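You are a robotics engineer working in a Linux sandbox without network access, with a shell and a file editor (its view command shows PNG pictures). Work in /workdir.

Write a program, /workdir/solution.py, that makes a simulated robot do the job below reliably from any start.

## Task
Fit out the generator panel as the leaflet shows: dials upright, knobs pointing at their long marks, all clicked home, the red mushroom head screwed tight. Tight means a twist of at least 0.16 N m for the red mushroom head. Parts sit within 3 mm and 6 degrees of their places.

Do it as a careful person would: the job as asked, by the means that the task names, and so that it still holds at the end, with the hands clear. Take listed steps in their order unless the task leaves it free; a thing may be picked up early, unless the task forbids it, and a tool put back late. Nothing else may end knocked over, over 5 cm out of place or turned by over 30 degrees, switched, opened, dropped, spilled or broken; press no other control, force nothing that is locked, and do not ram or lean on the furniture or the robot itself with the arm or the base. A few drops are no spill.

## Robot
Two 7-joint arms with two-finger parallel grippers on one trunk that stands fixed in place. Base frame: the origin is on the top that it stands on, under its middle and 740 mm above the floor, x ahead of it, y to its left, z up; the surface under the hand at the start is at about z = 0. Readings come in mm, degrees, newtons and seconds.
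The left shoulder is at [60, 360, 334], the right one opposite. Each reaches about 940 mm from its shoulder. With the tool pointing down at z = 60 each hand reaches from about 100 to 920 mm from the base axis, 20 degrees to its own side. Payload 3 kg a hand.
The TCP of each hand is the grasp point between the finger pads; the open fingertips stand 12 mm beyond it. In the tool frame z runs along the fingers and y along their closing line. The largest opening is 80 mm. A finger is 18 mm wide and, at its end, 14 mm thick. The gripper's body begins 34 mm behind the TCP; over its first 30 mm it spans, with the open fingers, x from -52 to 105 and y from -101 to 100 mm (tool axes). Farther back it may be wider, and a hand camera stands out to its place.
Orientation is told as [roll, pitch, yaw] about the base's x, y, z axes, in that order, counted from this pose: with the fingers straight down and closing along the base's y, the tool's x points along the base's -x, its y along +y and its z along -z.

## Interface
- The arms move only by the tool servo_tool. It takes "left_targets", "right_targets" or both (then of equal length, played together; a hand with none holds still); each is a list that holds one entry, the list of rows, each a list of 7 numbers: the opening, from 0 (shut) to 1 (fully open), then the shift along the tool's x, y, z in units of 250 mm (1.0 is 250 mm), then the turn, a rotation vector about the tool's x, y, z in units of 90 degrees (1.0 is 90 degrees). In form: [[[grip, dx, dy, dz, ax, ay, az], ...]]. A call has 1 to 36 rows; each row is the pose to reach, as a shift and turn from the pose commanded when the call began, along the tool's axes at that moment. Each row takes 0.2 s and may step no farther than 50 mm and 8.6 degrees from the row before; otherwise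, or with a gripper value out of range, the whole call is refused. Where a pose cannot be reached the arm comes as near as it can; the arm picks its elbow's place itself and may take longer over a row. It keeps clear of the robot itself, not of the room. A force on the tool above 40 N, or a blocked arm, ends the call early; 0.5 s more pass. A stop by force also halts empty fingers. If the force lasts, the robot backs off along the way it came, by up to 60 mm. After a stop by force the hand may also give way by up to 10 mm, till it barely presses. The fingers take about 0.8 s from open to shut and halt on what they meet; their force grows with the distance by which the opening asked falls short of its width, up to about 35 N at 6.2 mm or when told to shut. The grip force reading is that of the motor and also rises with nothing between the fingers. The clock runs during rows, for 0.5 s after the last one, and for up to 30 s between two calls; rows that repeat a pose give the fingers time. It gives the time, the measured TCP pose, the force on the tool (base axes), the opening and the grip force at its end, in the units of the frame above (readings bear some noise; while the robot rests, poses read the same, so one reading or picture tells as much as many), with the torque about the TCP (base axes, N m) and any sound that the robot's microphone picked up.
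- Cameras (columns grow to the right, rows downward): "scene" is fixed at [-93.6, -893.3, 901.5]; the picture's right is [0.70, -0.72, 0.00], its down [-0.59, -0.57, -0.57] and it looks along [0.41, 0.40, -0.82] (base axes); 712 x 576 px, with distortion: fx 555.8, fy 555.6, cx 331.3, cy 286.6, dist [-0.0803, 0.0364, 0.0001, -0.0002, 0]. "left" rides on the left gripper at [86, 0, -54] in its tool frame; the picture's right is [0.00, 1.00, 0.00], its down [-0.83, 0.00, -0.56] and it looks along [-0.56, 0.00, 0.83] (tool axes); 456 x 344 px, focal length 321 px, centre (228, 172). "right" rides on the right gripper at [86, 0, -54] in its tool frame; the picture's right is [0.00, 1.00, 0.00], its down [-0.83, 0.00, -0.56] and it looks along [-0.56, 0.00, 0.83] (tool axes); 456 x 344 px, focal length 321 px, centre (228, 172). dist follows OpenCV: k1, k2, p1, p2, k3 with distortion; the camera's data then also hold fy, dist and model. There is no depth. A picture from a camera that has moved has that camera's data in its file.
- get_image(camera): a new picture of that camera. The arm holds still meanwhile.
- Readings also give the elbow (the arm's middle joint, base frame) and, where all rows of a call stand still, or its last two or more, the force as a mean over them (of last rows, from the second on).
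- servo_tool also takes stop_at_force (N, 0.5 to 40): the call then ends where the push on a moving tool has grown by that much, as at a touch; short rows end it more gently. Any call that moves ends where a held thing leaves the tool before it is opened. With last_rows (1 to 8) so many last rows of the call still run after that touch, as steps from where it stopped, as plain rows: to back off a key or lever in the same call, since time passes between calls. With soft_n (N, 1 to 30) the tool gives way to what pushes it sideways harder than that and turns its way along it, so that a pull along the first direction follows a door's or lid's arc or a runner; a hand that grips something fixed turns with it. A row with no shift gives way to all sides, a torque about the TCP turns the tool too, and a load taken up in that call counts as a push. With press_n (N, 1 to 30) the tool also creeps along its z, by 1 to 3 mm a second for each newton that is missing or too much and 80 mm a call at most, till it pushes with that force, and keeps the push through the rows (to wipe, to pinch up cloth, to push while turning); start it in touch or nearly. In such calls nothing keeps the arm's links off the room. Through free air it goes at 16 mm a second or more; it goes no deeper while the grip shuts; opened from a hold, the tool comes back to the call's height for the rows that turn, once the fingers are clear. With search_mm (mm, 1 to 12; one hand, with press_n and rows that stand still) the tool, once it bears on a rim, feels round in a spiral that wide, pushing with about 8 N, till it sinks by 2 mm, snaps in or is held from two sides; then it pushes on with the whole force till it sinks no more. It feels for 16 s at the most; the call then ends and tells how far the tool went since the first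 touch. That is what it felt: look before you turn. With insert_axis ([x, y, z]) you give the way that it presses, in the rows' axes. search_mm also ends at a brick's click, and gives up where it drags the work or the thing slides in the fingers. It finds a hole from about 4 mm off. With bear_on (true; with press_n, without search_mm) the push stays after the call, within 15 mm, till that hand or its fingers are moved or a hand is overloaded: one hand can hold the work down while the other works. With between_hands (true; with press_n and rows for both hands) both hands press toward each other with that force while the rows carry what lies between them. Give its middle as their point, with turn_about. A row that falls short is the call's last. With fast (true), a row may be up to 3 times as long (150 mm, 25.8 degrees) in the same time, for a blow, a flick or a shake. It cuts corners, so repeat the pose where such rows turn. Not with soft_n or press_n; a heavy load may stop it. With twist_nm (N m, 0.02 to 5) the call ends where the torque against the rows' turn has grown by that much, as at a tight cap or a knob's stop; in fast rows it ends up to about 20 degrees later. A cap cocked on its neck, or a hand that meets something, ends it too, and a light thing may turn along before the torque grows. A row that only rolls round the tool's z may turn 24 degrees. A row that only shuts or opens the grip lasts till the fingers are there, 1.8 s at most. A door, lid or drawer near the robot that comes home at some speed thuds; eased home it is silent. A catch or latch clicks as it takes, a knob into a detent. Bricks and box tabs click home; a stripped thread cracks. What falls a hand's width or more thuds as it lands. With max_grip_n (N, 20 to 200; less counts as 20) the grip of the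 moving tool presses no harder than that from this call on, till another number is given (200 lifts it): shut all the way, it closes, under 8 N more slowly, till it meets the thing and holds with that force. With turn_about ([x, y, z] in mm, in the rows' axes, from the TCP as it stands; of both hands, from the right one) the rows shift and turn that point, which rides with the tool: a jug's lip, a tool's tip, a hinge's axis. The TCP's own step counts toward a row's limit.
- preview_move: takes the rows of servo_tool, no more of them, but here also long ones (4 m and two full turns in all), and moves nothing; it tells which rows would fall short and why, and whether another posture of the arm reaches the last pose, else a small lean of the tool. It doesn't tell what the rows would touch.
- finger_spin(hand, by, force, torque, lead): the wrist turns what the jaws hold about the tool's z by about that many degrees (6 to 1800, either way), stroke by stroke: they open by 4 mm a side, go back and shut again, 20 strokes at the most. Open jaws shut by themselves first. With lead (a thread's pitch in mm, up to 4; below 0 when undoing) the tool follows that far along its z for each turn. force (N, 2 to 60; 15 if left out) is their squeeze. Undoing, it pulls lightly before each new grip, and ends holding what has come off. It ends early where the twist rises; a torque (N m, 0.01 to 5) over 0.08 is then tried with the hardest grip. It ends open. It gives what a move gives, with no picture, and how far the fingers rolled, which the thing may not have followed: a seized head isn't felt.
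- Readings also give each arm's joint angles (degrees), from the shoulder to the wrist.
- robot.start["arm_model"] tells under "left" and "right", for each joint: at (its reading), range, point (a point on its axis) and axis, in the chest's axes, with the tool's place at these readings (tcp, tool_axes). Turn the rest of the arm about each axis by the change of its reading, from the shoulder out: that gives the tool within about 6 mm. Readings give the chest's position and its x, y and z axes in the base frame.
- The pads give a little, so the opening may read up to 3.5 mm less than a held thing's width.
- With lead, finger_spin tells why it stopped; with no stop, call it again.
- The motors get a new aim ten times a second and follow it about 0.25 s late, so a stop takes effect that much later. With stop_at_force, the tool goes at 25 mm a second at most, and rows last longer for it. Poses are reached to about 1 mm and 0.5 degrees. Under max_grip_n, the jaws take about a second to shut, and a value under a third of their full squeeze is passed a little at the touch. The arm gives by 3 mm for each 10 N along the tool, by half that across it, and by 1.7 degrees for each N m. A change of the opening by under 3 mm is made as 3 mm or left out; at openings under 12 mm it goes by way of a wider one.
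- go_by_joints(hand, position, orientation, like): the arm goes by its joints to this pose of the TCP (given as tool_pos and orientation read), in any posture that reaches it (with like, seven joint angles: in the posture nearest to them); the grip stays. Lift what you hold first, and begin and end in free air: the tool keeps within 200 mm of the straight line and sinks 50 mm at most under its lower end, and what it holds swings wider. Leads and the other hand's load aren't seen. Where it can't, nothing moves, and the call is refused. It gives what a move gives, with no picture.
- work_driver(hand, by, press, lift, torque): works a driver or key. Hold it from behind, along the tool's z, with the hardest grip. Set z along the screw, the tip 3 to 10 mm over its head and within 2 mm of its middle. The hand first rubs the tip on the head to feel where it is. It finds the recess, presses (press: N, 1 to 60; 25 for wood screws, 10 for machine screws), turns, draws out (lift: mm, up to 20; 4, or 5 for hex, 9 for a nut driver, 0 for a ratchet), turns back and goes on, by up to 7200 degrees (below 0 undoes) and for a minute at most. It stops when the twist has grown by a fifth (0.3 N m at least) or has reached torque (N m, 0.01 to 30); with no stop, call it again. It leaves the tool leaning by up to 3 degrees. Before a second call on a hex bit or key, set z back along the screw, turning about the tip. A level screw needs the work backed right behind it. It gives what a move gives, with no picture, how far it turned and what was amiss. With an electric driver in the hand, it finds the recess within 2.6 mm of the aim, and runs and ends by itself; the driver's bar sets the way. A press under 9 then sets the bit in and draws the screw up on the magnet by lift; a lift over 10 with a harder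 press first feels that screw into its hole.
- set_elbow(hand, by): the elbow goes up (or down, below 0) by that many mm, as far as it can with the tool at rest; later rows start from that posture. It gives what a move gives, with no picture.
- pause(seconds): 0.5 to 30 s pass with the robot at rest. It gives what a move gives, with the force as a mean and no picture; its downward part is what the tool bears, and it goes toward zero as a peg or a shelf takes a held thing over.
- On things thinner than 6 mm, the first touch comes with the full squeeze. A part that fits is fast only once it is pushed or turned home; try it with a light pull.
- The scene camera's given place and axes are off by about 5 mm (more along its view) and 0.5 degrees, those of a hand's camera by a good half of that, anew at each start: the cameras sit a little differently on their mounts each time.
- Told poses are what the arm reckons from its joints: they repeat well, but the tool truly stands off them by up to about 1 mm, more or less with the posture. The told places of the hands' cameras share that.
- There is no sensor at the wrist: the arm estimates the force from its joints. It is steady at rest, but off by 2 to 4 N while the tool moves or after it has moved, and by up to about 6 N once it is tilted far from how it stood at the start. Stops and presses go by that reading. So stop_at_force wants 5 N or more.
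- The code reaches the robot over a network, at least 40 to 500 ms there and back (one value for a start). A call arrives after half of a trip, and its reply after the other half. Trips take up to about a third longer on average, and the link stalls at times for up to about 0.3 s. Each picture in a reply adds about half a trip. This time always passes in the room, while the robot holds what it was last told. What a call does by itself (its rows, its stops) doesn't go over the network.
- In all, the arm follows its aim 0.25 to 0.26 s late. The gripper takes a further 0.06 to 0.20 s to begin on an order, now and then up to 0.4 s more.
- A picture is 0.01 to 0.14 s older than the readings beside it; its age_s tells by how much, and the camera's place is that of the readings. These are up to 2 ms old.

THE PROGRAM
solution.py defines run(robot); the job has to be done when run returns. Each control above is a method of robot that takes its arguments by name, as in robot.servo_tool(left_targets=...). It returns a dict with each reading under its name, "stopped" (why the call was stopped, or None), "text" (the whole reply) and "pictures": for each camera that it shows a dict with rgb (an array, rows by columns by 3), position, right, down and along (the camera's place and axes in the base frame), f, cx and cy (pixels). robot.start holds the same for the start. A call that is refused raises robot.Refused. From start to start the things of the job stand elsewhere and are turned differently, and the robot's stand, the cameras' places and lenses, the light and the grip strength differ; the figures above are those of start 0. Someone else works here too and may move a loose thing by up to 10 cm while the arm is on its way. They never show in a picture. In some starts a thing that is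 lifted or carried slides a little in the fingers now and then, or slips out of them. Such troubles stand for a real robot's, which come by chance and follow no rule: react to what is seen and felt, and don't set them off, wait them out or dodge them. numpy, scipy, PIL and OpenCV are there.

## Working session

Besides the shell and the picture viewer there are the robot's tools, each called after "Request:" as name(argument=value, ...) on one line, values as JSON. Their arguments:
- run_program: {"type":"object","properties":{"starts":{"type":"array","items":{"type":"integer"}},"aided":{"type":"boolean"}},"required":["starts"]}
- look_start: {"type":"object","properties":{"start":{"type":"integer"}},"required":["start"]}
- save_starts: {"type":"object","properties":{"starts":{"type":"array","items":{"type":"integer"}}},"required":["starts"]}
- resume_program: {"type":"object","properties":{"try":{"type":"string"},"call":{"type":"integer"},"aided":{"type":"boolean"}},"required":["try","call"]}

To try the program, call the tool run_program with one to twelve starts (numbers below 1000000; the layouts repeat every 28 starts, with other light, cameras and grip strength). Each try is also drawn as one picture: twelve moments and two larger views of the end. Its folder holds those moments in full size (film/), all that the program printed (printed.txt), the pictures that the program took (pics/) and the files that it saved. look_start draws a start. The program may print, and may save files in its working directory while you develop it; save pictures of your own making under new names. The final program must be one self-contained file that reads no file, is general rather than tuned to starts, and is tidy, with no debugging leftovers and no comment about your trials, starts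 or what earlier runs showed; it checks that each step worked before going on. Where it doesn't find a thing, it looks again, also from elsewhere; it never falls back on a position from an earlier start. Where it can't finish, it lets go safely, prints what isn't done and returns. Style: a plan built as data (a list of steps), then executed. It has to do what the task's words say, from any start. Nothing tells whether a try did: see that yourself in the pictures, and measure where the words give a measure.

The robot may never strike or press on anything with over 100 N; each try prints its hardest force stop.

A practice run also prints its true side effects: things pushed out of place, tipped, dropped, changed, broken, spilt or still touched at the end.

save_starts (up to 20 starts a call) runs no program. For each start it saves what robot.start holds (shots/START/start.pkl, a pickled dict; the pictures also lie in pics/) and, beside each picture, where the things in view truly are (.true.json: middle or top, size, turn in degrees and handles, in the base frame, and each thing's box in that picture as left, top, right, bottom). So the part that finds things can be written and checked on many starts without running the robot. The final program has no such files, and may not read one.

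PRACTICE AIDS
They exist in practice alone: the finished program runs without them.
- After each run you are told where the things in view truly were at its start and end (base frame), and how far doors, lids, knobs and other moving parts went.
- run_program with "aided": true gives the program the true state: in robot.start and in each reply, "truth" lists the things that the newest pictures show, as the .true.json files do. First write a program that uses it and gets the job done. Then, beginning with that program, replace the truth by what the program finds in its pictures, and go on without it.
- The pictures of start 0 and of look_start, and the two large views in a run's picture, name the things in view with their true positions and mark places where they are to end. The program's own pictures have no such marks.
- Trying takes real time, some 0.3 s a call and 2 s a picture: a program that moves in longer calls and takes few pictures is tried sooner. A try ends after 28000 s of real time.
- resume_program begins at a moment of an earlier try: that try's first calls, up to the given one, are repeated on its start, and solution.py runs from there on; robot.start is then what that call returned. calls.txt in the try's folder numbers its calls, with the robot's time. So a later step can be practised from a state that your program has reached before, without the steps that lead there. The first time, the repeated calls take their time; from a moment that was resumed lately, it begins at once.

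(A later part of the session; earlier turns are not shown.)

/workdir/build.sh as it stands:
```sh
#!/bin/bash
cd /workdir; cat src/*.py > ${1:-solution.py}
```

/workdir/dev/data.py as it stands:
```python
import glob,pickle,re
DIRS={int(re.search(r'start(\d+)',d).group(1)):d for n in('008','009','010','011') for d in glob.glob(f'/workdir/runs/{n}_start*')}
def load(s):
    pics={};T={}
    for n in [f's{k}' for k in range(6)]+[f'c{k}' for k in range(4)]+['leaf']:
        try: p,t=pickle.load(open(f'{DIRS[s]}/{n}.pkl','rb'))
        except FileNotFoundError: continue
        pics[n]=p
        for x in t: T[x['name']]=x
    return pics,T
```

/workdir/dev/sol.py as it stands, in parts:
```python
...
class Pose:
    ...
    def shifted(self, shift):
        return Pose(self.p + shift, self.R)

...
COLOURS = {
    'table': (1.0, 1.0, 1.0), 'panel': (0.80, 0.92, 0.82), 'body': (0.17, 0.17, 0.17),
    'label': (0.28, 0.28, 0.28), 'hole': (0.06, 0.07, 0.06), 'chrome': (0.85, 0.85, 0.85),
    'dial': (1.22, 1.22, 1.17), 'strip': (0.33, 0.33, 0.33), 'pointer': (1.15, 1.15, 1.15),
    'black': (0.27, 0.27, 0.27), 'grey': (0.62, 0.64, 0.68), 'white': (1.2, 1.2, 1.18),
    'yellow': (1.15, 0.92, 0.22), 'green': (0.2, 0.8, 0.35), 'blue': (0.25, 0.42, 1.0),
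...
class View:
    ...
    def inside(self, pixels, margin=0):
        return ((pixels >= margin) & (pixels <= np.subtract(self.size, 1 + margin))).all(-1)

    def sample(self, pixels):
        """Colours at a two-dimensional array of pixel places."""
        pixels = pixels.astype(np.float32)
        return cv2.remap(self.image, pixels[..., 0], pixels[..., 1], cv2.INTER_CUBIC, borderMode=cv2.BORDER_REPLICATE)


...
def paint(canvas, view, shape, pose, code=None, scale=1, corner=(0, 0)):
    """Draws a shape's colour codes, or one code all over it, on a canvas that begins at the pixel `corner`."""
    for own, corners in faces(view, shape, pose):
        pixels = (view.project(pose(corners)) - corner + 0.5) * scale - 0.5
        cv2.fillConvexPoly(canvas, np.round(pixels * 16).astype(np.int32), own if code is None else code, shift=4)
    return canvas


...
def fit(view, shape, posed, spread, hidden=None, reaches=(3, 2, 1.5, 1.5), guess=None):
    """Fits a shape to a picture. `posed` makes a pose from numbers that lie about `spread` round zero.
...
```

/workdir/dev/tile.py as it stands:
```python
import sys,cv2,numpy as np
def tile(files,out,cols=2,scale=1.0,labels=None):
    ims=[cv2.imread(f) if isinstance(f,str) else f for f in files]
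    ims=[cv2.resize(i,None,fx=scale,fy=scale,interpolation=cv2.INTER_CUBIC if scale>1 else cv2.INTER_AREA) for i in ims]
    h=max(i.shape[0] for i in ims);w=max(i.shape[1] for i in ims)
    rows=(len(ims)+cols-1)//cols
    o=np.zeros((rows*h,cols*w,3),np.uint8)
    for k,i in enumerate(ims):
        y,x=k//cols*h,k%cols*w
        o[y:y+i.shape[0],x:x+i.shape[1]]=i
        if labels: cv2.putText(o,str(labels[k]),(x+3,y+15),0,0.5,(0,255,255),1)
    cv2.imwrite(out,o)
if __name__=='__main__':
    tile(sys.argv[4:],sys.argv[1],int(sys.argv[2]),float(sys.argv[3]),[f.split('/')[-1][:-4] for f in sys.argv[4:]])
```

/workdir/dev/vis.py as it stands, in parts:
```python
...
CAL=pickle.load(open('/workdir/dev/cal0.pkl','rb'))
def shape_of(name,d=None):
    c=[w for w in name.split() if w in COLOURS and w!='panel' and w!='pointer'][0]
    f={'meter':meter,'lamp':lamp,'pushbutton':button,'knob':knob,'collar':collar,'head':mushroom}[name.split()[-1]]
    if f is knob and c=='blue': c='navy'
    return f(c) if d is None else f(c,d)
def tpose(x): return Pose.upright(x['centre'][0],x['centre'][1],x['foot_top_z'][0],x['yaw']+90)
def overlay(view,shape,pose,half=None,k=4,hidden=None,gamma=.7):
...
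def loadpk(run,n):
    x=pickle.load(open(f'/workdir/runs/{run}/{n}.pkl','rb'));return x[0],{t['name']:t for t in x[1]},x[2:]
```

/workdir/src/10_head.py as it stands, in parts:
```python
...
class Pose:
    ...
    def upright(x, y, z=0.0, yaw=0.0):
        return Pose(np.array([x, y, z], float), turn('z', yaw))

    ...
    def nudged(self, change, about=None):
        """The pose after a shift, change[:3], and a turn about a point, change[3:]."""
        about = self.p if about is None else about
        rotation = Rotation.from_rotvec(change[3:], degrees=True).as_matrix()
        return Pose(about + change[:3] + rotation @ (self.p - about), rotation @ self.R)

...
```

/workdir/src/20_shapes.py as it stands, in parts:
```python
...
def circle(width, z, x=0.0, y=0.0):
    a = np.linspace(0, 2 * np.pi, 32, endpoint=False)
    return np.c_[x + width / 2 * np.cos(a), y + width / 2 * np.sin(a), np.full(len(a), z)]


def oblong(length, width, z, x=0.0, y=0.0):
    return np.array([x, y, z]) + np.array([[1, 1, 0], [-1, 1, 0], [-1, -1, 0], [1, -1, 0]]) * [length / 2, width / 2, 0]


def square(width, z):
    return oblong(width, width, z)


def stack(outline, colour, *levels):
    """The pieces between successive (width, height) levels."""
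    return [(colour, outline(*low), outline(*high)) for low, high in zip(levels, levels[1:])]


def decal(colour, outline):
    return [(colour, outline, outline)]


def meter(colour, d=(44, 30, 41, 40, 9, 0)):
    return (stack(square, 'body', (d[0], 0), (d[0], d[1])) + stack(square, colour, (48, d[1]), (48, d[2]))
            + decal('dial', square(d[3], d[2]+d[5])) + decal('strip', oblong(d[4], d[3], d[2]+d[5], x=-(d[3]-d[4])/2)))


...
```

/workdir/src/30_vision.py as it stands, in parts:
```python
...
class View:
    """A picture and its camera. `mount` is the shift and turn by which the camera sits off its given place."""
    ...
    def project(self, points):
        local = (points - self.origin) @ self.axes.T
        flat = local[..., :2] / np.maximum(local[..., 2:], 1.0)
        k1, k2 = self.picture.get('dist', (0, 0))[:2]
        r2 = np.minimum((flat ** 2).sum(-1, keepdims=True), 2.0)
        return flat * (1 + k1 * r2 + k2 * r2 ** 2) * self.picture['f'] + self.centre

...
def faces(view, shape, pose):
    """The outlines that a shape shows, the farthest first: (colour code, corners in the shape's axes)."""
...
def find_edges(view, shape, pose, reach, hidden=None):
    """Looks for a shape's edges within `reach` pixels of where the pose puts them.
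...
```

View /workdir/view/a.png

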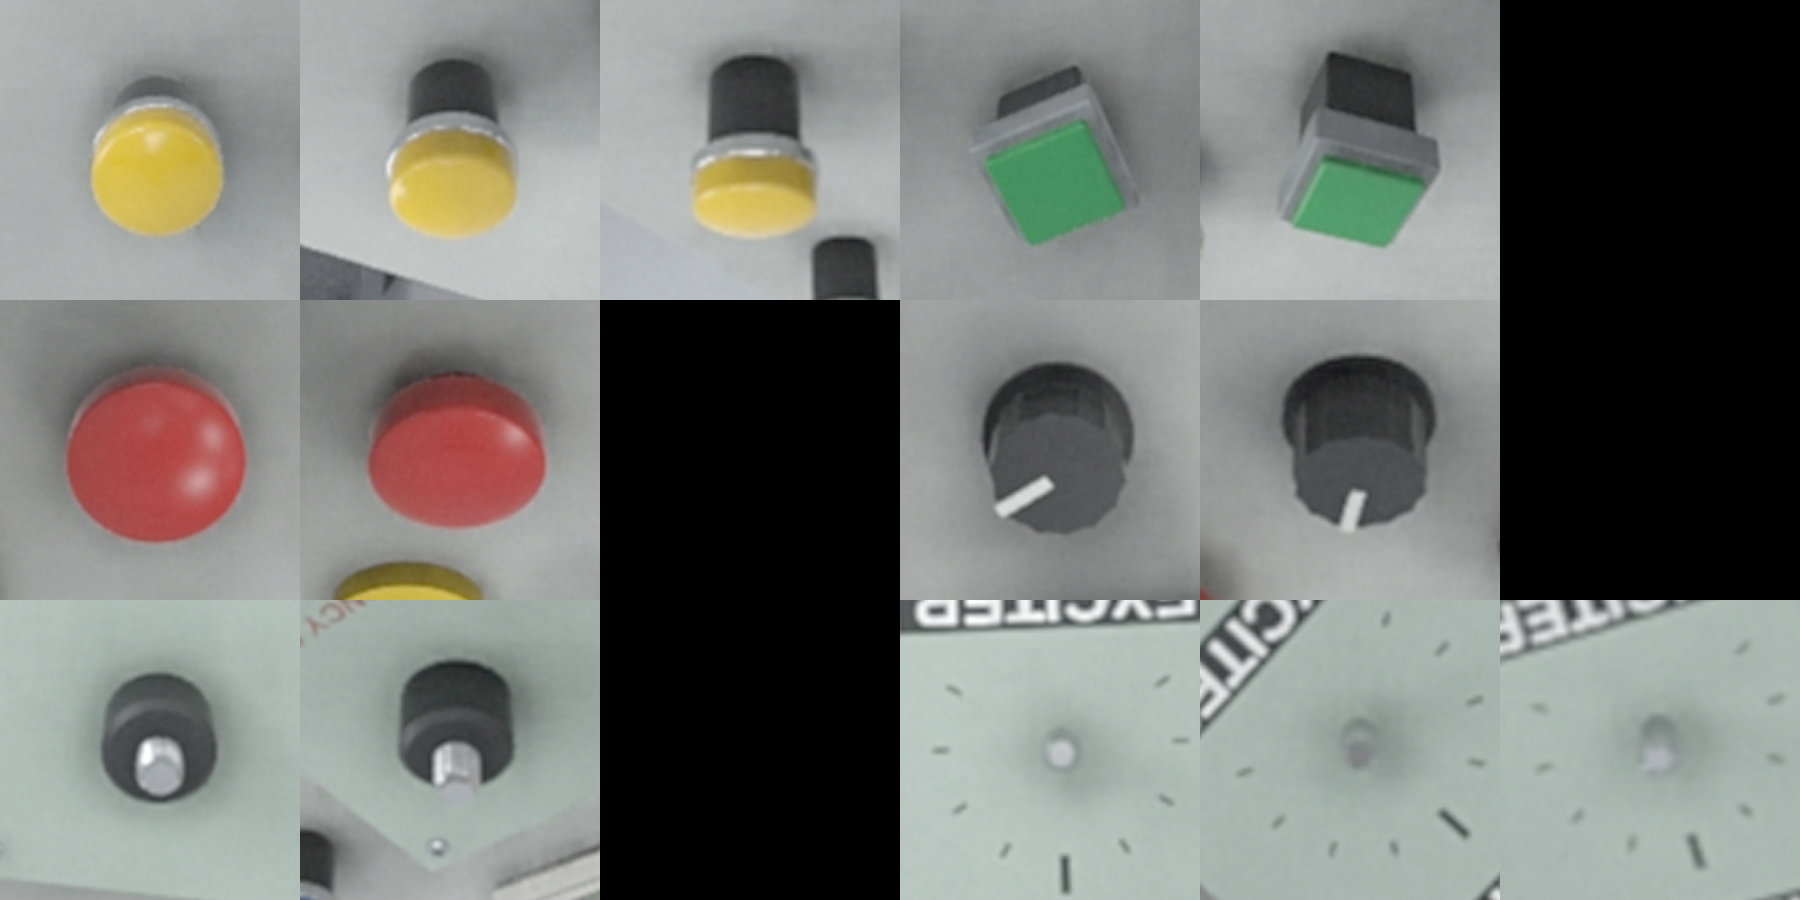

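```bash
cd /workdir/dev; cat > dims.py <<'EOF'
from vis import *
import os,sys
def body(o,wf,ht,wb,z): return stack(o,'body',(wf,0),(wb,ht),(wb,z))
K={
'lamp':(lambda c,d:body(circle,d[0],d[1],d[2],24)+stack(circle,'chrome',(d[3],24),(d[3],d[4]))+stack(circle,c,(d[5],d[4]),(d[5],d[6]),(22,d[7]),(12,37.7)),[19,2,21.5,29,28,27,35,36.8]),
'btn':(lambda c,d:body(square,d[0],d[1],d[2],24)+stack(square,'grey',(d[3],24),(d[3],d[4]))+stack(square,c,(d[5],d[4]),(d[5],d[6])),[19,2,21.5,28,34.5,21.5,37.8]),
'meter':(lambda c,d:body(square,d[0],d[1],d[2],30)+stack(square,c,(d[3],30),(d[3],d[4]))+decal('dial',square(d[5],d[7]))+decal('strip',oblong(d[6],d[5],d[7],x=-(d[5]-d[6])/2)),[42,2,44,48,41,40,9,41]),
'knob':(lambda c,d:stack(circle,c,(d[0],0),(d[0],d[1]))+stack(circle,c,(d[2],d[1]),(d[3],d[4]))+decal('pointer',oblong(d[5],d[6],d[4],x=d[7])),[30,2,25,24,19,11,2.4,6.5]),
'mush':(lambda c,d:stack(circle,'body',(d[0],0),(d[0],d[1]))+stack(circle,c,(d[2],d[1]),(d[2],d[3]),(34,d[4]),(22,d[5])),[22,9,40,21,23.5,25]),
'col':(lambda c,d:stack(circle,c,(d[0],0),(d[0],d[1]))+decal('grey',circle(d[2],d[1])),[48,9,22.5]),
'stud':(lambda c,d:stack(circle,'body',(d[0],0),(d[0],d[1]),(d[2],d[3]))+stack(circle,'chrome',(d[4],d[3]),(d[4],d[5])),[21.5,12.5,17,15,8,24]),
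}
NAME={'lamp':'yellow pilot lamp','btn':'square green pushbutton','meter':'white panel meter','knob':'black pointer knob','mush':'red mushroom head','col':'yellow stop collar','stud':'black'}
D={k:[('018_start25',25,k+str(i),NAME[k]) for i in range(4)] for k in K}
for k,n,nm in(('lamp','redlamp','red pilot lamp'),('btn','green',NAME['btn']),('meter','meter',NAME['meter']),('knob','knob',NAME['knob']),('mush','mush',NAME['mush']),('stud','stud','black')): D[k]+=[('005_start1',1,n+i,nm) for i in'01']
D['lamp']+=[('017_start25',25,'bl0','blue pilot lamp'),('017_start25',25,'gl0','green pilot lamp'),('012_start1',1,'red pil0','red pilot lamp')]
D['btn']+=[('017_start25',25,'rb0','square red pushbutton'),('013_start1',1,'btn0',NAME['btn'])]
D['meter']+=[('017_start25',25,'gm0','grey panel meter'),('012_start1',1,'white p0','white panel meter')]
def sd(view,polys,pose,px,fi):
    r=np.zeros(len(px))
    for i,(c,P) in enumerate(polys):
        m=fi==i
        if m.any(): r[m]=sdp(view.project(pose(P)),px[m])
    return r
def sdp(Q,px):
    t=np.roll(Q,-1,0)-Q;l=np.linalg.norm(t,axis=1);ok=l>1e-3;n=(t[ok]/l[ok,None])[:,::-1]*[1,-1]
    return ((px[:,None]-Q[ok])*n).sum(2).max(1)
ims=[]
for k in sys.argv[1:]:
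    mk,d0=K[k];d0=np.array(d0,float);V=[]
    for run,s,n,nm in D[k]:
        if not os.path.exists(f'../runs/{run}/{n}.pkl'): continue
        pic,T,_=loadpk(run,n);c=[w for w in nm.split() if w in COLOURS and w not in('panel','pointer')][0]
        V.append((View(pic,CAL[s][4:10],white=165.),c,tpose(T[nm]) if nm in T else Pose.upright(390,-462,50)))
    nd=len(d0);x=np.r_[d0,np.zeros(4*len(V))]
    po=lambda x,i:V[i][2].nudged(np.r_[x[nd+4*i:nd+4*i+3],0,0,x[nd+4*i+3]])
    for i,(v,c,P) in enumerate(V):
        x[nd+4*i:nd+4*i+2]=fit(v,mk(c,d0),lambda y:P.nudged(np.r_[y,0,0,0,0]),(5,5),reaches=(5,4,3,2))[0]
    for reach in(2.5,2,1.5,1.5):
        E=[]
        for i,(v,c,P) in enumerate(V):
            sh=mk(c,x[:nd]);e=find_edges(v,sh,po(x,i),reach);F=faces(v,sh,po(x,i));pp=v.project(po(x,i)(e[0]))
            fi=np.array([abs(sdp(v.project(po(x,i)(Q)),pp)) - 1e-3*j for j,(cc,Q) in enumerate(F)]).argmin(0);E.append((e[1],fi))
        def res(x):
            return np.concatenate([sd(v,faces(v,mk(c,x[:nd]),po(x,i)),po(x,i),*E[i]) for i,(v,c,P) in enumerate(V)]+[(x[:nd]-d0)/2,x[nd+2::4]/.35,x[nd+3::4]/3])
        x=least_squares(res,x,loss='soft_l1',f_scale=.3,max_nfev=8,diff_step=None).x
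    print(k,x[:nd],'med %.2f'%np.median(abs(res(x))));print(x[nd:].reshape(-1,4).T)
    ims+=[overlay(V[i][0],mk(V[i][1],x[:nd]),po(x,i),k=-300) for i in(2,-1 if k in('knob','mush','stud','col') else 5 if k!='btn' else 4)]
tile(ims,'../view/a.png',5)
EOF
time python dims.py lamp btn meter knob mush col stud
```

```text
lamp [17.26  2.47 21.25 28.24 28.14 26.97 35.19 36.72] med 0.19
[[ 0.21 -0.66 -0.08  1.56  1.03  0.78 -0.83 -0.33  0.06]
 [ 1.82  1.7   1.44  0.18  0.71  1.96  1.55  1.37  0.16]
 [ 0.1   0.02 -1.2  -2.2   0.5   0.21 -0.2  -0.52  0.17]
 [ 0.24  0.14 -0.07 -0.23 -1.21 -0.2   0.32  0.72  0.13]]
btn [19.    0.56 20.77 27.09 34.68 22.1  37.28] med 0.23
[[ 0.18 -0.14  0.95  0.91  1.44 -0.82  0.59]
 [ 1.86  1.32  0.51  0.04  1.12  1.2  -0.06]
 [ 1.69 -0.4  -1.35  0.23 -0.07 -0.08  1.47]
 [ 0.27  0.15 -0.92  0.52  0.33  0.1   0.2 ]]
meter [42.    0.28 43.61 47.52 40.35 39.75  9.47 40.98] med 0.16
[[-0.49 -0.28  0.01 -0.07 -0.22 -0.05 -0.04 -0.93]
 [ 1.08  0.71  1.03  0.6   0.45  0.16  0.99  0.79]
 [ 0.01 -0.18 -0.37  0.08 -0.    0.51 -0.54  0.72]
 [ 0.07  0.04 -0.09 -0.01  0.55  0.29 -0.3   0.35]]
knob [29.7   2.99 25.81 23.94 18.75 11.16  2.54  7.32] med 0.15
[[-0.99 -0.94 -0.61  0.04 -0.63]
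 [ 1.55  1.46  1.58 -0.38 -0.73]
 [-0.01 -0.12 -0.2   1.19  0.86]
 [-0.52  0.06 -0.31  0.53  0.93]]
mush [21.47 11.82 39.14 21.59 23.38 25.  ] med 0.15
[[-0.73 -1.01 -1.19 -0.69  1.81]
 [ 1.38  0.63  1.12 -0.38 -1.31]
 [ 0.02 -0.82 -1.11  1.45  0.16]
 [-0.42  0.56 -0.08 -0.05 -2.34]]
col [48.49  7.22 23.01] med 0.13
[[-0.9  -0.35  0.9   2.5 ]
 [ 1.54  1.75  1.53  3.39]
 [ 0.12  0.11 -0.39 -0.67]
 [ 0.5  -0.67 -0.21 -0.53]]Traceback (most recent call last):
  File "/workdir/dev/dims.py", line 48, in <module>
    ims+=[overlay(V[i][0],mk(V[i][1],x[:nd]),po(x,i),k=-300) for i in(2,-1 if k in('knob','mush','stud','col') else 5 if k!='btn' else 4)]
                                             ~~^^^^^
  File "/workdir/dev/dims.py", line 36, in <lambda>
    po=lambda x,i:V[i][2].nudged(np.r_[x[nd+4*i:nd+4*i+3],0,0,x[nd+4*i+3]])
                  ~~~~~~~~~~~~~~^^^^^^^^^^^^^^^^^^^^^^^^^^^^^^^^^^^^^^^^^^^
  File "/workdir/dev/sol.py", line 56, in nudged
    rotation = Rotation.from_rotvec(change[3:], degrees=True).as_matrix()
               ~~~~~~~~~~~~~~~~~~~~^^^^^^^^^^^^^^^^^^^^^^^^^^
  File "scipy/spatial/transform/_rotation.pyx", line 1280, in scipy.spatial.transform._rotation.Rotation.from_rotvec
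ValueError: Expected `rot_vec` to have shape (3,) or (N, 3), got (0,)

real	0m20.580s
user	0m31.309s
sys	0m0.084s
```

View /workdir/view/a.png

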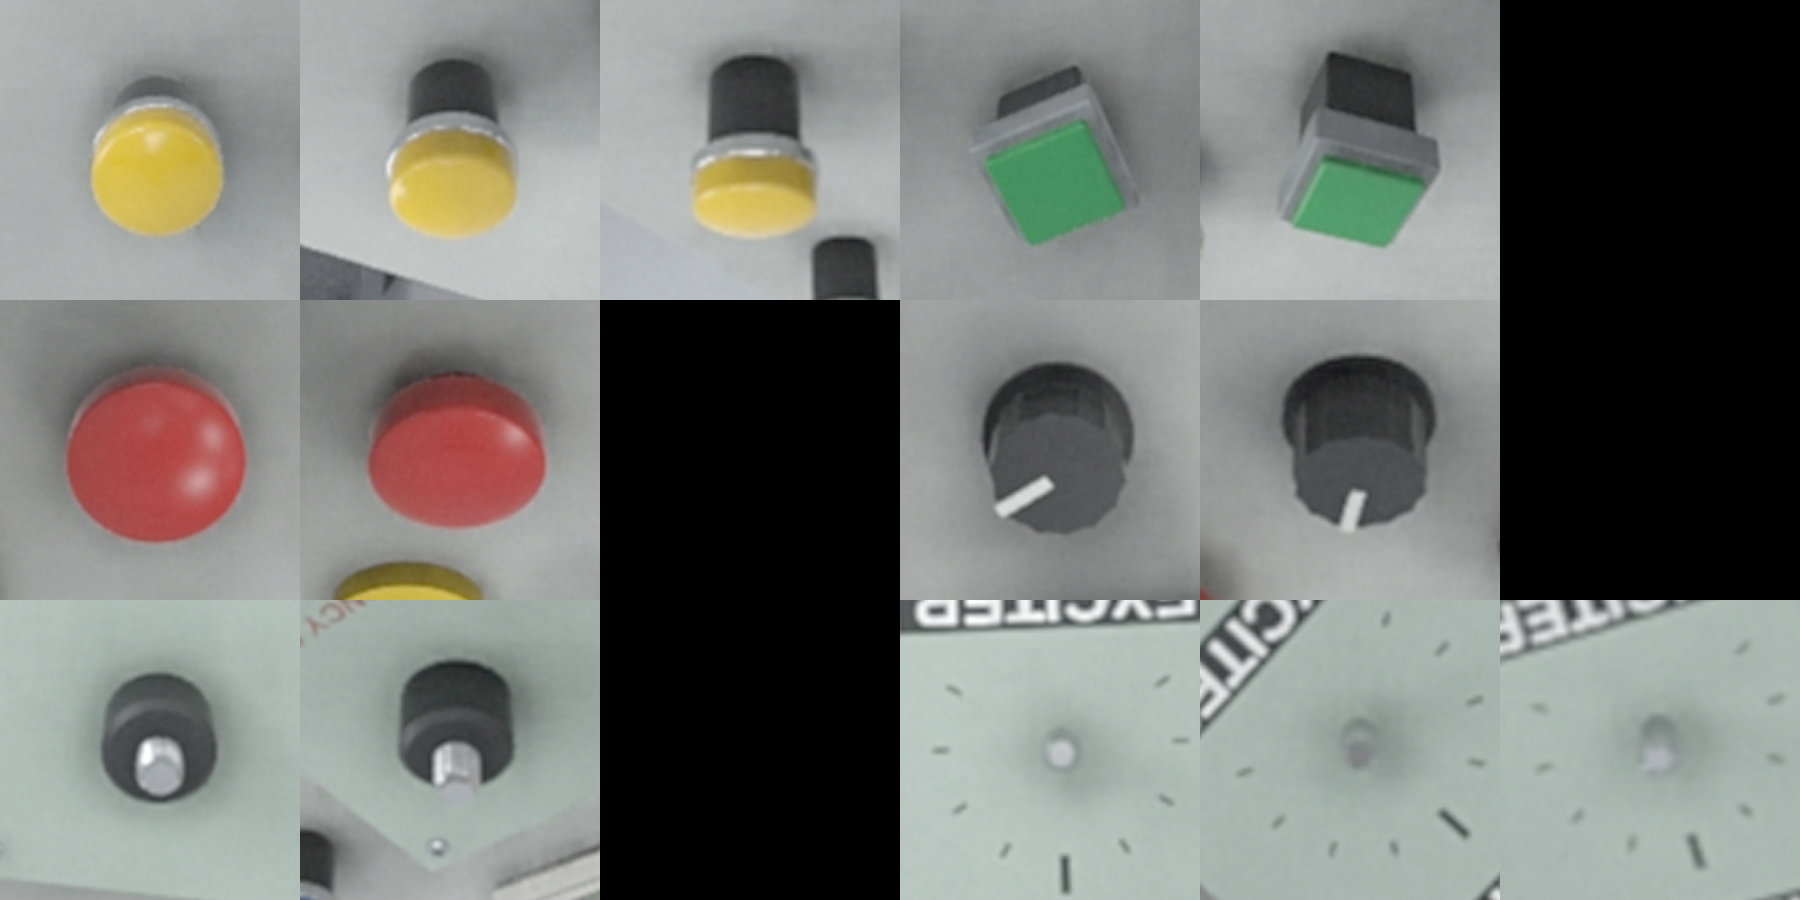

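```bash
cd /workdir/dev; sed -i "s/for i in(2,-1 if/for i in(2,len(V)-1 if/; s#x\[nd+2::4\]/.35#x[nd+2::4]/.35,np.tile(x[nd+2::4],8)/.8#" dims.py; python dims.py lamp btn meter knob mush col stud | grep med; python -c "
from vis import *
print(CAL[25],CAL[1])"
```

```text
lamp [16.19  2.43 21.16 28.24 28.16 27.   35.09 35.94] med 0.19
btn [19.    0.55 20.82 27.17 34.62 22.23 36.92] med 0.23
meter [42.    0.29 43.61 47.52 40.34 39.75  9.47 40.98] med 0.16
knob [29.83  2.93 25.68 24.12 18.68 11.23  2.56  7.34] med 0.17
mush [21.33 11.83 39.13 21.52 23.41 25.  ] med 0.19
col [48.56  7.05 23.02] med 0.13
stud [21.67 13.49 17.   15.61  8.16 22.17] med 0.17
[ 331.27 -348.59   49.22   -0.19    0.14    0.86   -5.29    0.24    0.23   -0.42   -0.     -0.28    0.01] [ 331.76 -349.65   49.83    0.02   -0.99    2.45    8.12   -0.07   -0.2    -0.17    0.      0.08    0.04]
```

View /workdir/view/a.png

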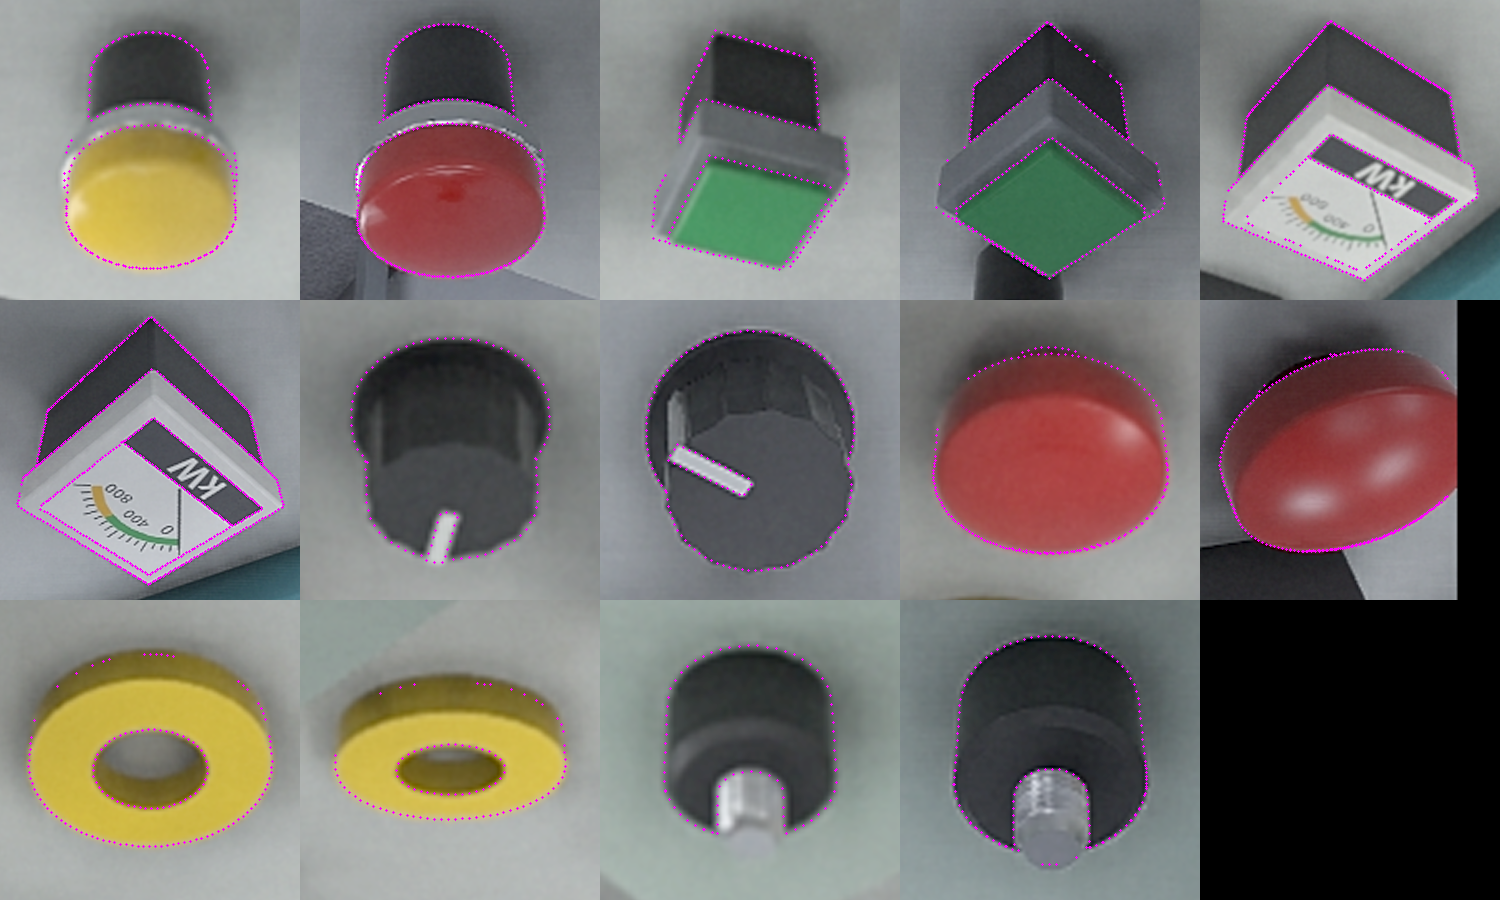

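```bash
cd /workdir; python - <<'EOF'
s=open('src/20_shapes.py').read()
s=s[:s.index('def meter(')]+'''def meter(colour):
    return (stack(square, 'body', (43.6, 0), (43.6, 30)) + stack(square, colour, (47.6, 30), (47.6, 40.5))
            + decal('dial', square(39.8, 41)) + decal('strip', oblong(9.5, 39.8, 41, x=-15.15)))


def lamp(colour):
    return (stack(circle, 'body', (18, 0), (21.2, 2), (21.2, 24)) + stack(circle, 'chrome', (28.4, 24), (28.4, 28.1))
            + stack(circle, colour, (27, 28.1), (27, 35.1), (22, 36.3), (10, 37.6)))


def button(colour):
    return (stack(square, 'body', (20.8, 0), (20.8, 24)) + stack(square, 'grey', (27.3, 24), (27.3, 34.5))
            + stack(square, colour, (22, 34.5), (22, 37.2)))


def knob(colour):
    return (stack(circle, colour, (29.8, 0), (29.8, 2.9)) + stack(circle, colour, (25.7, 2.9), (24.1, 18.8))
            + decal('pointer', oblong(11.2, 2.55, 18.8, x=7.3)))


def collar(colour):
    return stack(circle, colour, (48.2, 0), (48.2, 9)) + decal('grey', circle(22.8, 9))


def mushroom(colour):
    return (stack(circle, 'body', (21.4, 0), (21.4, 12))
            + stack(circle, colour, (39.2, 12), (39.2, 21.5), (34, 23.4), (22, 25)))

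'''
open('src/20_shapes.py','w').write(s)
EOF
./build.sh dev/sol.py; cd dev; cat > col.py <<'EOF'
from vis import *
from data import load
from collections import defaultdict
C=defaultdict(list);N=list(COLOURS)
for s in range(28):
    pics,T=load(s);py=CAL[s][1]
    V=[View(pics[f's{k}'],CAL[s][4:10],1.) for k in range(6)]
    g=np.array([[x,py+sg*y,0] for x in range(200,441,20) for y in range(175,280,20) for sg in(1,-1)],float)
    W=np.vstack([v.sample(v.project(g)[v.inside(v.project(g),3)][None])[0] for v in V if v.inside(v.project(g),3).any()])
    white=np.median(W,0);print(s,white,np.percentile(W[:,1]/white[1],[25,75,90]),end=' | ' if s%2==0 else '\n')
    for v in V:
        for n,t in T.items():
            if n.split()[-1] not in('meter','lamp','pushbutton','knob','collar','head'): continue
            P=tpose(t).shifted([CAL[s][0]-330,CAL[s][1]-round(py/50)*50,0]);u=v.project(P.p+[0,0,20])
            if not v.inside(u,35) or u[1]>230: continue
            cv=paint(np.zeros((344,456),np.uint8),v,shape_of(n),P)
            for c in np.unique(cv)[1:]:
                m=cv2.erode((cv==c).astype(np.uint8),np.ones((2,2) if N[c] in('pointer','chrome','grey') else (3,3),np.uint8))>0
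                if m.sum()>5: C[n,N[c]].append(np.median(v.image[m],0)/white)
        pp=np.array([[330+u,py+w,50] for u in(-45,12) for w in(-87,-29,29,87)],float);u=v.project(pp);ok=v.inside(u,3)&(u[:,1]<250)
        if ok.any(): C['panel','top'].append(np.median(v.sample(u[ok][None])[0],0)/white)
        pp=np.array([[330+u,py+475+w,3] for u in(-45,12) for w in(-100,-80)],float);u=v.project(pp);ok=v.inside(u,3)&(u[:,1]<250)
        if ok.any(): C['caddy','top'].append(np.median(v.sample(u[ok][None])[0],0)/white)
for k in sorted(C): a=np.array(C[k]);print(k,len(a),np.median(a,0),a.std(0))
EOF
python col.py
```

```text
0 [135.2  128.98 123.96] [0.85 1.12 1.26] | 1 [118.43 123.59 129.01] [0.85 1.11 1.19]
2 [113.83 115.47 115.13] [0.82 1.13 1.25] | 3 [136.79 134.05 121.21] [0.84 1.11 1.2 ]
4 [137.51 138.7  137.86] [0.8  1.11 1.21] | 5 [136.63 137.07 131.81] [0.83 1.11 1.18]
6 [125.34 126.88 123.24] [0.86 1.09 1.14] | 7 [115.64 119.22 118.4 ] [0.82 1.21 1.41]
8 [146.77 151.79 153.8 ] [0.87 1.12 1.22] | 9 [140.72 145.34 152.41] [0.86 1.11 1.21]
10 [112.29 110.2  104.87] [0.85 1.14 1.27] | 11 [156.88 154.43 146.44] [0.84 1.1  1.19]
12 [154.56 148.32 138.44] [0.86 1.14 1.22] | 13 [130.13 132.43 129.08] [0.86 1.14 1.23]
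14 [132.03 133.66 125.36] [0.88 1.1  1.19] | 15 [115.27 115.88 110.64] [0.84 1.14 1.24]
16 [125.9  127.99 133.02] [0.86 1.13 1.24] | 17 [122.4  123.79 119.73] [0.86 1.13 1.27]
18 [133.65 132.71 127.75] [0.84 1.11 1.21] | 19 [120.49 119.56 111.2 ] [0.83 1.14 1.27]
20 [140.43 134.25 131.66] [0.83 1.11 1.23] | 21 [128.99 133.92 129.03] [0.83 1.16 1.32]
22 [130.66 128.35 126.13] [0.81 1.13 1.22] | 23 [132.72 125.12 113.44] [0.87 1.09 1.19]
24 [127.   121.76 115.28] [0.83 1.14 1.29] | 25 [137.45 141.45 138.39] [0.86 1.11 1.19]
26 [124.07 123.87 114.78] [0.84 1.1  1.15] | 27 [123.38 120.38 113.48] [0.83 1.17 1.3 ]
('black panel meter', 'black') 46 [0.39 0.4  0.4 ] [0.06 0.06 0.06]
('black panel meter', 'body') 32 [0.33 0.34 0.34] [0.07 0.07 0.07]
('black panel meter', 'dial') 46 [1.59 1.58 1.57] [0.14 0.14 0.15]
('black panel meter', 'strip') 46 [0.71 0.71 0.7 ] [0.21 0.21 0.21]
('black pointer knob', 'black') 66 [0.41 0.42 0.43] [0.06 0.06 0.06]
('black pointer knob', 'pointer') 66 [1.14 1.14 1.15] [0.36 0.36 0.37]
('blue pilot lamp', 'blue') 37 [0.38 0.61 1.25] [0.03 0.05 0.1 ]
('blue pilot lamp', 'body') 11 [0.34 0.35 0.36] [0.04 0.04 0.04]
('blue pilot lamp', 'chrome') 12 [0.78 0.81 0.86] [0.11 0.12 0.13]
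('blue pointer knob', 'navy') 58 [0.46 0.63 1.02] [0.06 0.06 0.1 ]
('blue pointer knob', 'pointer') 58 [1.26 1.29 1.43] [0.34 0.32 0.27]
('caddy', 'top') 28 [0.51 0.71 0.76] [0.05 0.07 0.08]
('green pilot lamp', 'body') 14 [0.37 0.38 0.38] [0.09 0.09 0.09]
('green pilot lamp', 'chrome') 17 [0.57 0.58 0.59] [0.16 0.17 0.17]
('green pilot lamp', 'green') 33 [0.41 1.08 0.58] [0.05 0.12 0.06]
('grey panel meter', 'body') 6 [0.27 0.27 0.28] [0.07 0.07 0.08]
('grey panel meter', 'dial') 24 [1.59 1.58 1.58] [0.08 0.08 0.08]
('grey panel meter', 'grey') 24 [0.86 0.89 0.93] [0.06 0.06 0.06]
('grey panel meter', 'strip') 24 [0.42 0.42 0.45] [0.12 0.12 0.12]
('panel', 'top') 160 [1.13 1.23 1.19] [0.1  0.11 0.11]
('red mushroom head', 'red') 43 [1.16 0.33 0.32] [0.07 0.02 0.02]
('red pilot lamp', 'body') 17 [0.44 0.45 0.45] [0.09 0.09 0.09]
('red pilot lamp', 'chrome') 23 [0.59 0.59 0.61] [0.14 0.11 0.12]
('red pilot lamp', 'red') 39 [1.32 0.43 0.42] [0.11 0.05 0.04]
('square black pushbutton', 'black') 42 [0.53 0.53 0.55] [0.15 0.14 0.15]
('square black pushbutton', 'body') 15 [0.22 0.22 0.23] [0.07 0.07 0.07]
('square black pushbutton', 'grey') 42 [0.7  0.72 0.74] [0.1 0.1 0.1]
('square green pushbutton', 'body') 13 [0.2  0.22 0.21] [0.04 0.04 0.04]
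('square green pushbutton', 'green') 39 [0.47 0.99 0.6 ] [0.14 0.12 0.13]
('square green pushbutton', 'grey') 39 [0.66 0.73 0.7 ] [0.08 0.09 0.08]
('square red pushbutton', 'body') 2 [0.28 0.28 0.29] [0.03 0.03 0.02]
('square red pushbutton', 'grey') 16 [0.87 0.73 0.76] [0.08 0.07 0.08]
('square red pushbutton', 'red') 16 [1.3  0.41 0.4 ] [0.1  0.05 0.05]
('white panel meter', 'body') 18 [0.29 0.3  0.31] [0.1  0.09 0.09]
('white panel meter', 'dial') 39 [1.62 1.61 1.61] [0.11 0.11 0.11]
('white panel meter', 'strip') 39 [0.62 0.62 0.64] [0.2 0.2 0.2]
('white panel meter', 'white') 39 [1.39 1.39 1.4 ] [0.2  0.2  0.21]
('white pilot lamp', 'body') 6 [0.37 0.38 0.39] [0.13 0.13 0.13]
('white pilot lamp', 'chrome') 12 [0.7  0.71 0.72] [0.1  0.1  0.11]
('white pilot lamp', 'white') 31 [1.56 1.56 1.54] [0.14 0.14 0.14]
('yellow pilot lamp', 'body') 21 [0.35 0.35 0.34] [0.16 0.17 0.17]
('yellow pilot lamp', 'chrome') 24 [0.56 0.56 0.57] [0.18 0.17 0.16]
('yellow pilot lamp', 'yellow') 51 [1.52 1.23 0.4 ] [0.14 0.11 0.05]
('yellow stop collar', 'grey') 38 [0.65 0.62 0.54] [0.06 0.06 0.05]
('yellow stop collar', 'yellow') 38 [1.44 1.2  0.34] [0.09 0.08 0.05]
```

```bash
cd /workdir/dev; cat > t2.py <<'EOF'
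from vis import *
from data import load
ims=[]
for s in(25,12):
    pics,T=load(s);L=T['leaflet'];P=Pose.upright(*L['centre'][:2],0,L['yaw']+90)
    sc=pickle.load(open(f'../shots/{s}/start.pkl','rb'))['pictures']['scene']
    for pic,m in((sc,np.zeros(6)),(pics['s2'],CAL[s][4:10]),(pics['s4'],CAL[s][4:10])):
        v=View(pic,m);im=pic['rgb'][...,::-1].copy()
        C=np.array([[-96.5,-210,0],[-96.5,210,0],[96.5,210,265],[96.5,-210,265]])
        for i in range(4):
            for u in v.project(P(np.linspace(C[i],C[(i+1)%4],40))): cv2.circle(im,tuple(u.round().astype(int)),1,(255,0,255),-1)
        for r in(60,):
            for u in v.project(circle(2*r,0)): cv2.circle(im,tuple(u.round().astype(int)),1,(0,255,255),-1)
        ims.append(im if pic is not sc else im[60:404,230:686])
tile(ims,'../view/a.png',3)
EOF
python t2.py
```

```text
(no output)
```

View /workdir/view/a.png

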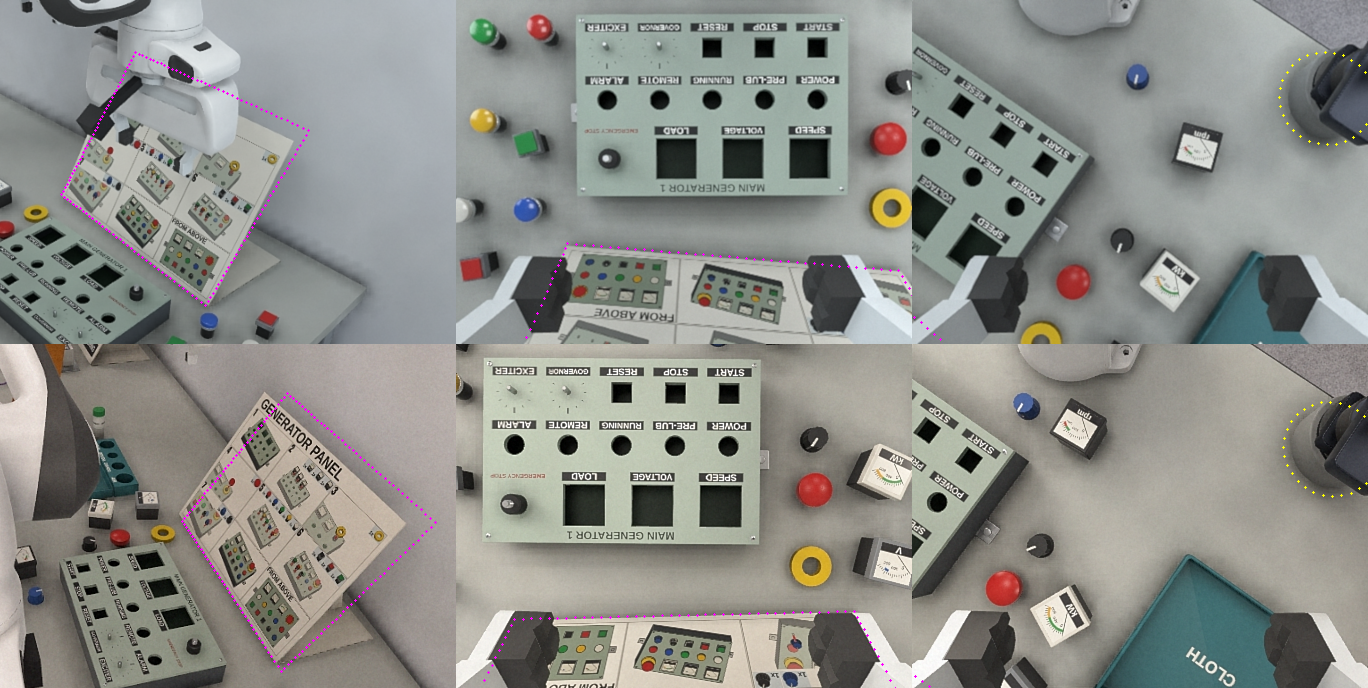

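```bash
cd /workdir/dev; cat > t2.py <<'EOF'
from vis import *
from data import load
acc=[]
for s in range(28):
    pics,T=load(s);L=T['leaflet'];P=Pose.upright(*L['centre'][:2],0,L['yaw']+90)
    sc=pickle.load(open(f'../shots/{s}/start.pkl','rb'))['pictures']['scene']
    v=View(sc);a=np.radians(60)
    U,W=np.meshgrid(np.arange(330,-30,-.5),np.arange(240,-240,-.5),indexing='ij')
    X=P(np.stack([-96.5+U*np.cos(a),W,U*np.sin(a)],-1))
    acc.append(v.sample(v.project(X)))
A=np.median(acc,0);ims=[]
for im in(A,acc[12]):
    im=np.clip(im[...,::-1]*170,0,255).astype(np.uint8)
    for u in range(0,331,50): cv2.putText(im,str(u),(0,(330-u)*2+4),0,.45,(0,0,255))
    for w in range(-200,201,50): cv2.putText(im,'|'+str(w),((240-w)*2-2,715),0,.45,(0,0,255))
    ims.append(im)
tile(ims,'../view/a.png',2,.85)
EOF
python t2.py
```

```text
(no output)
```

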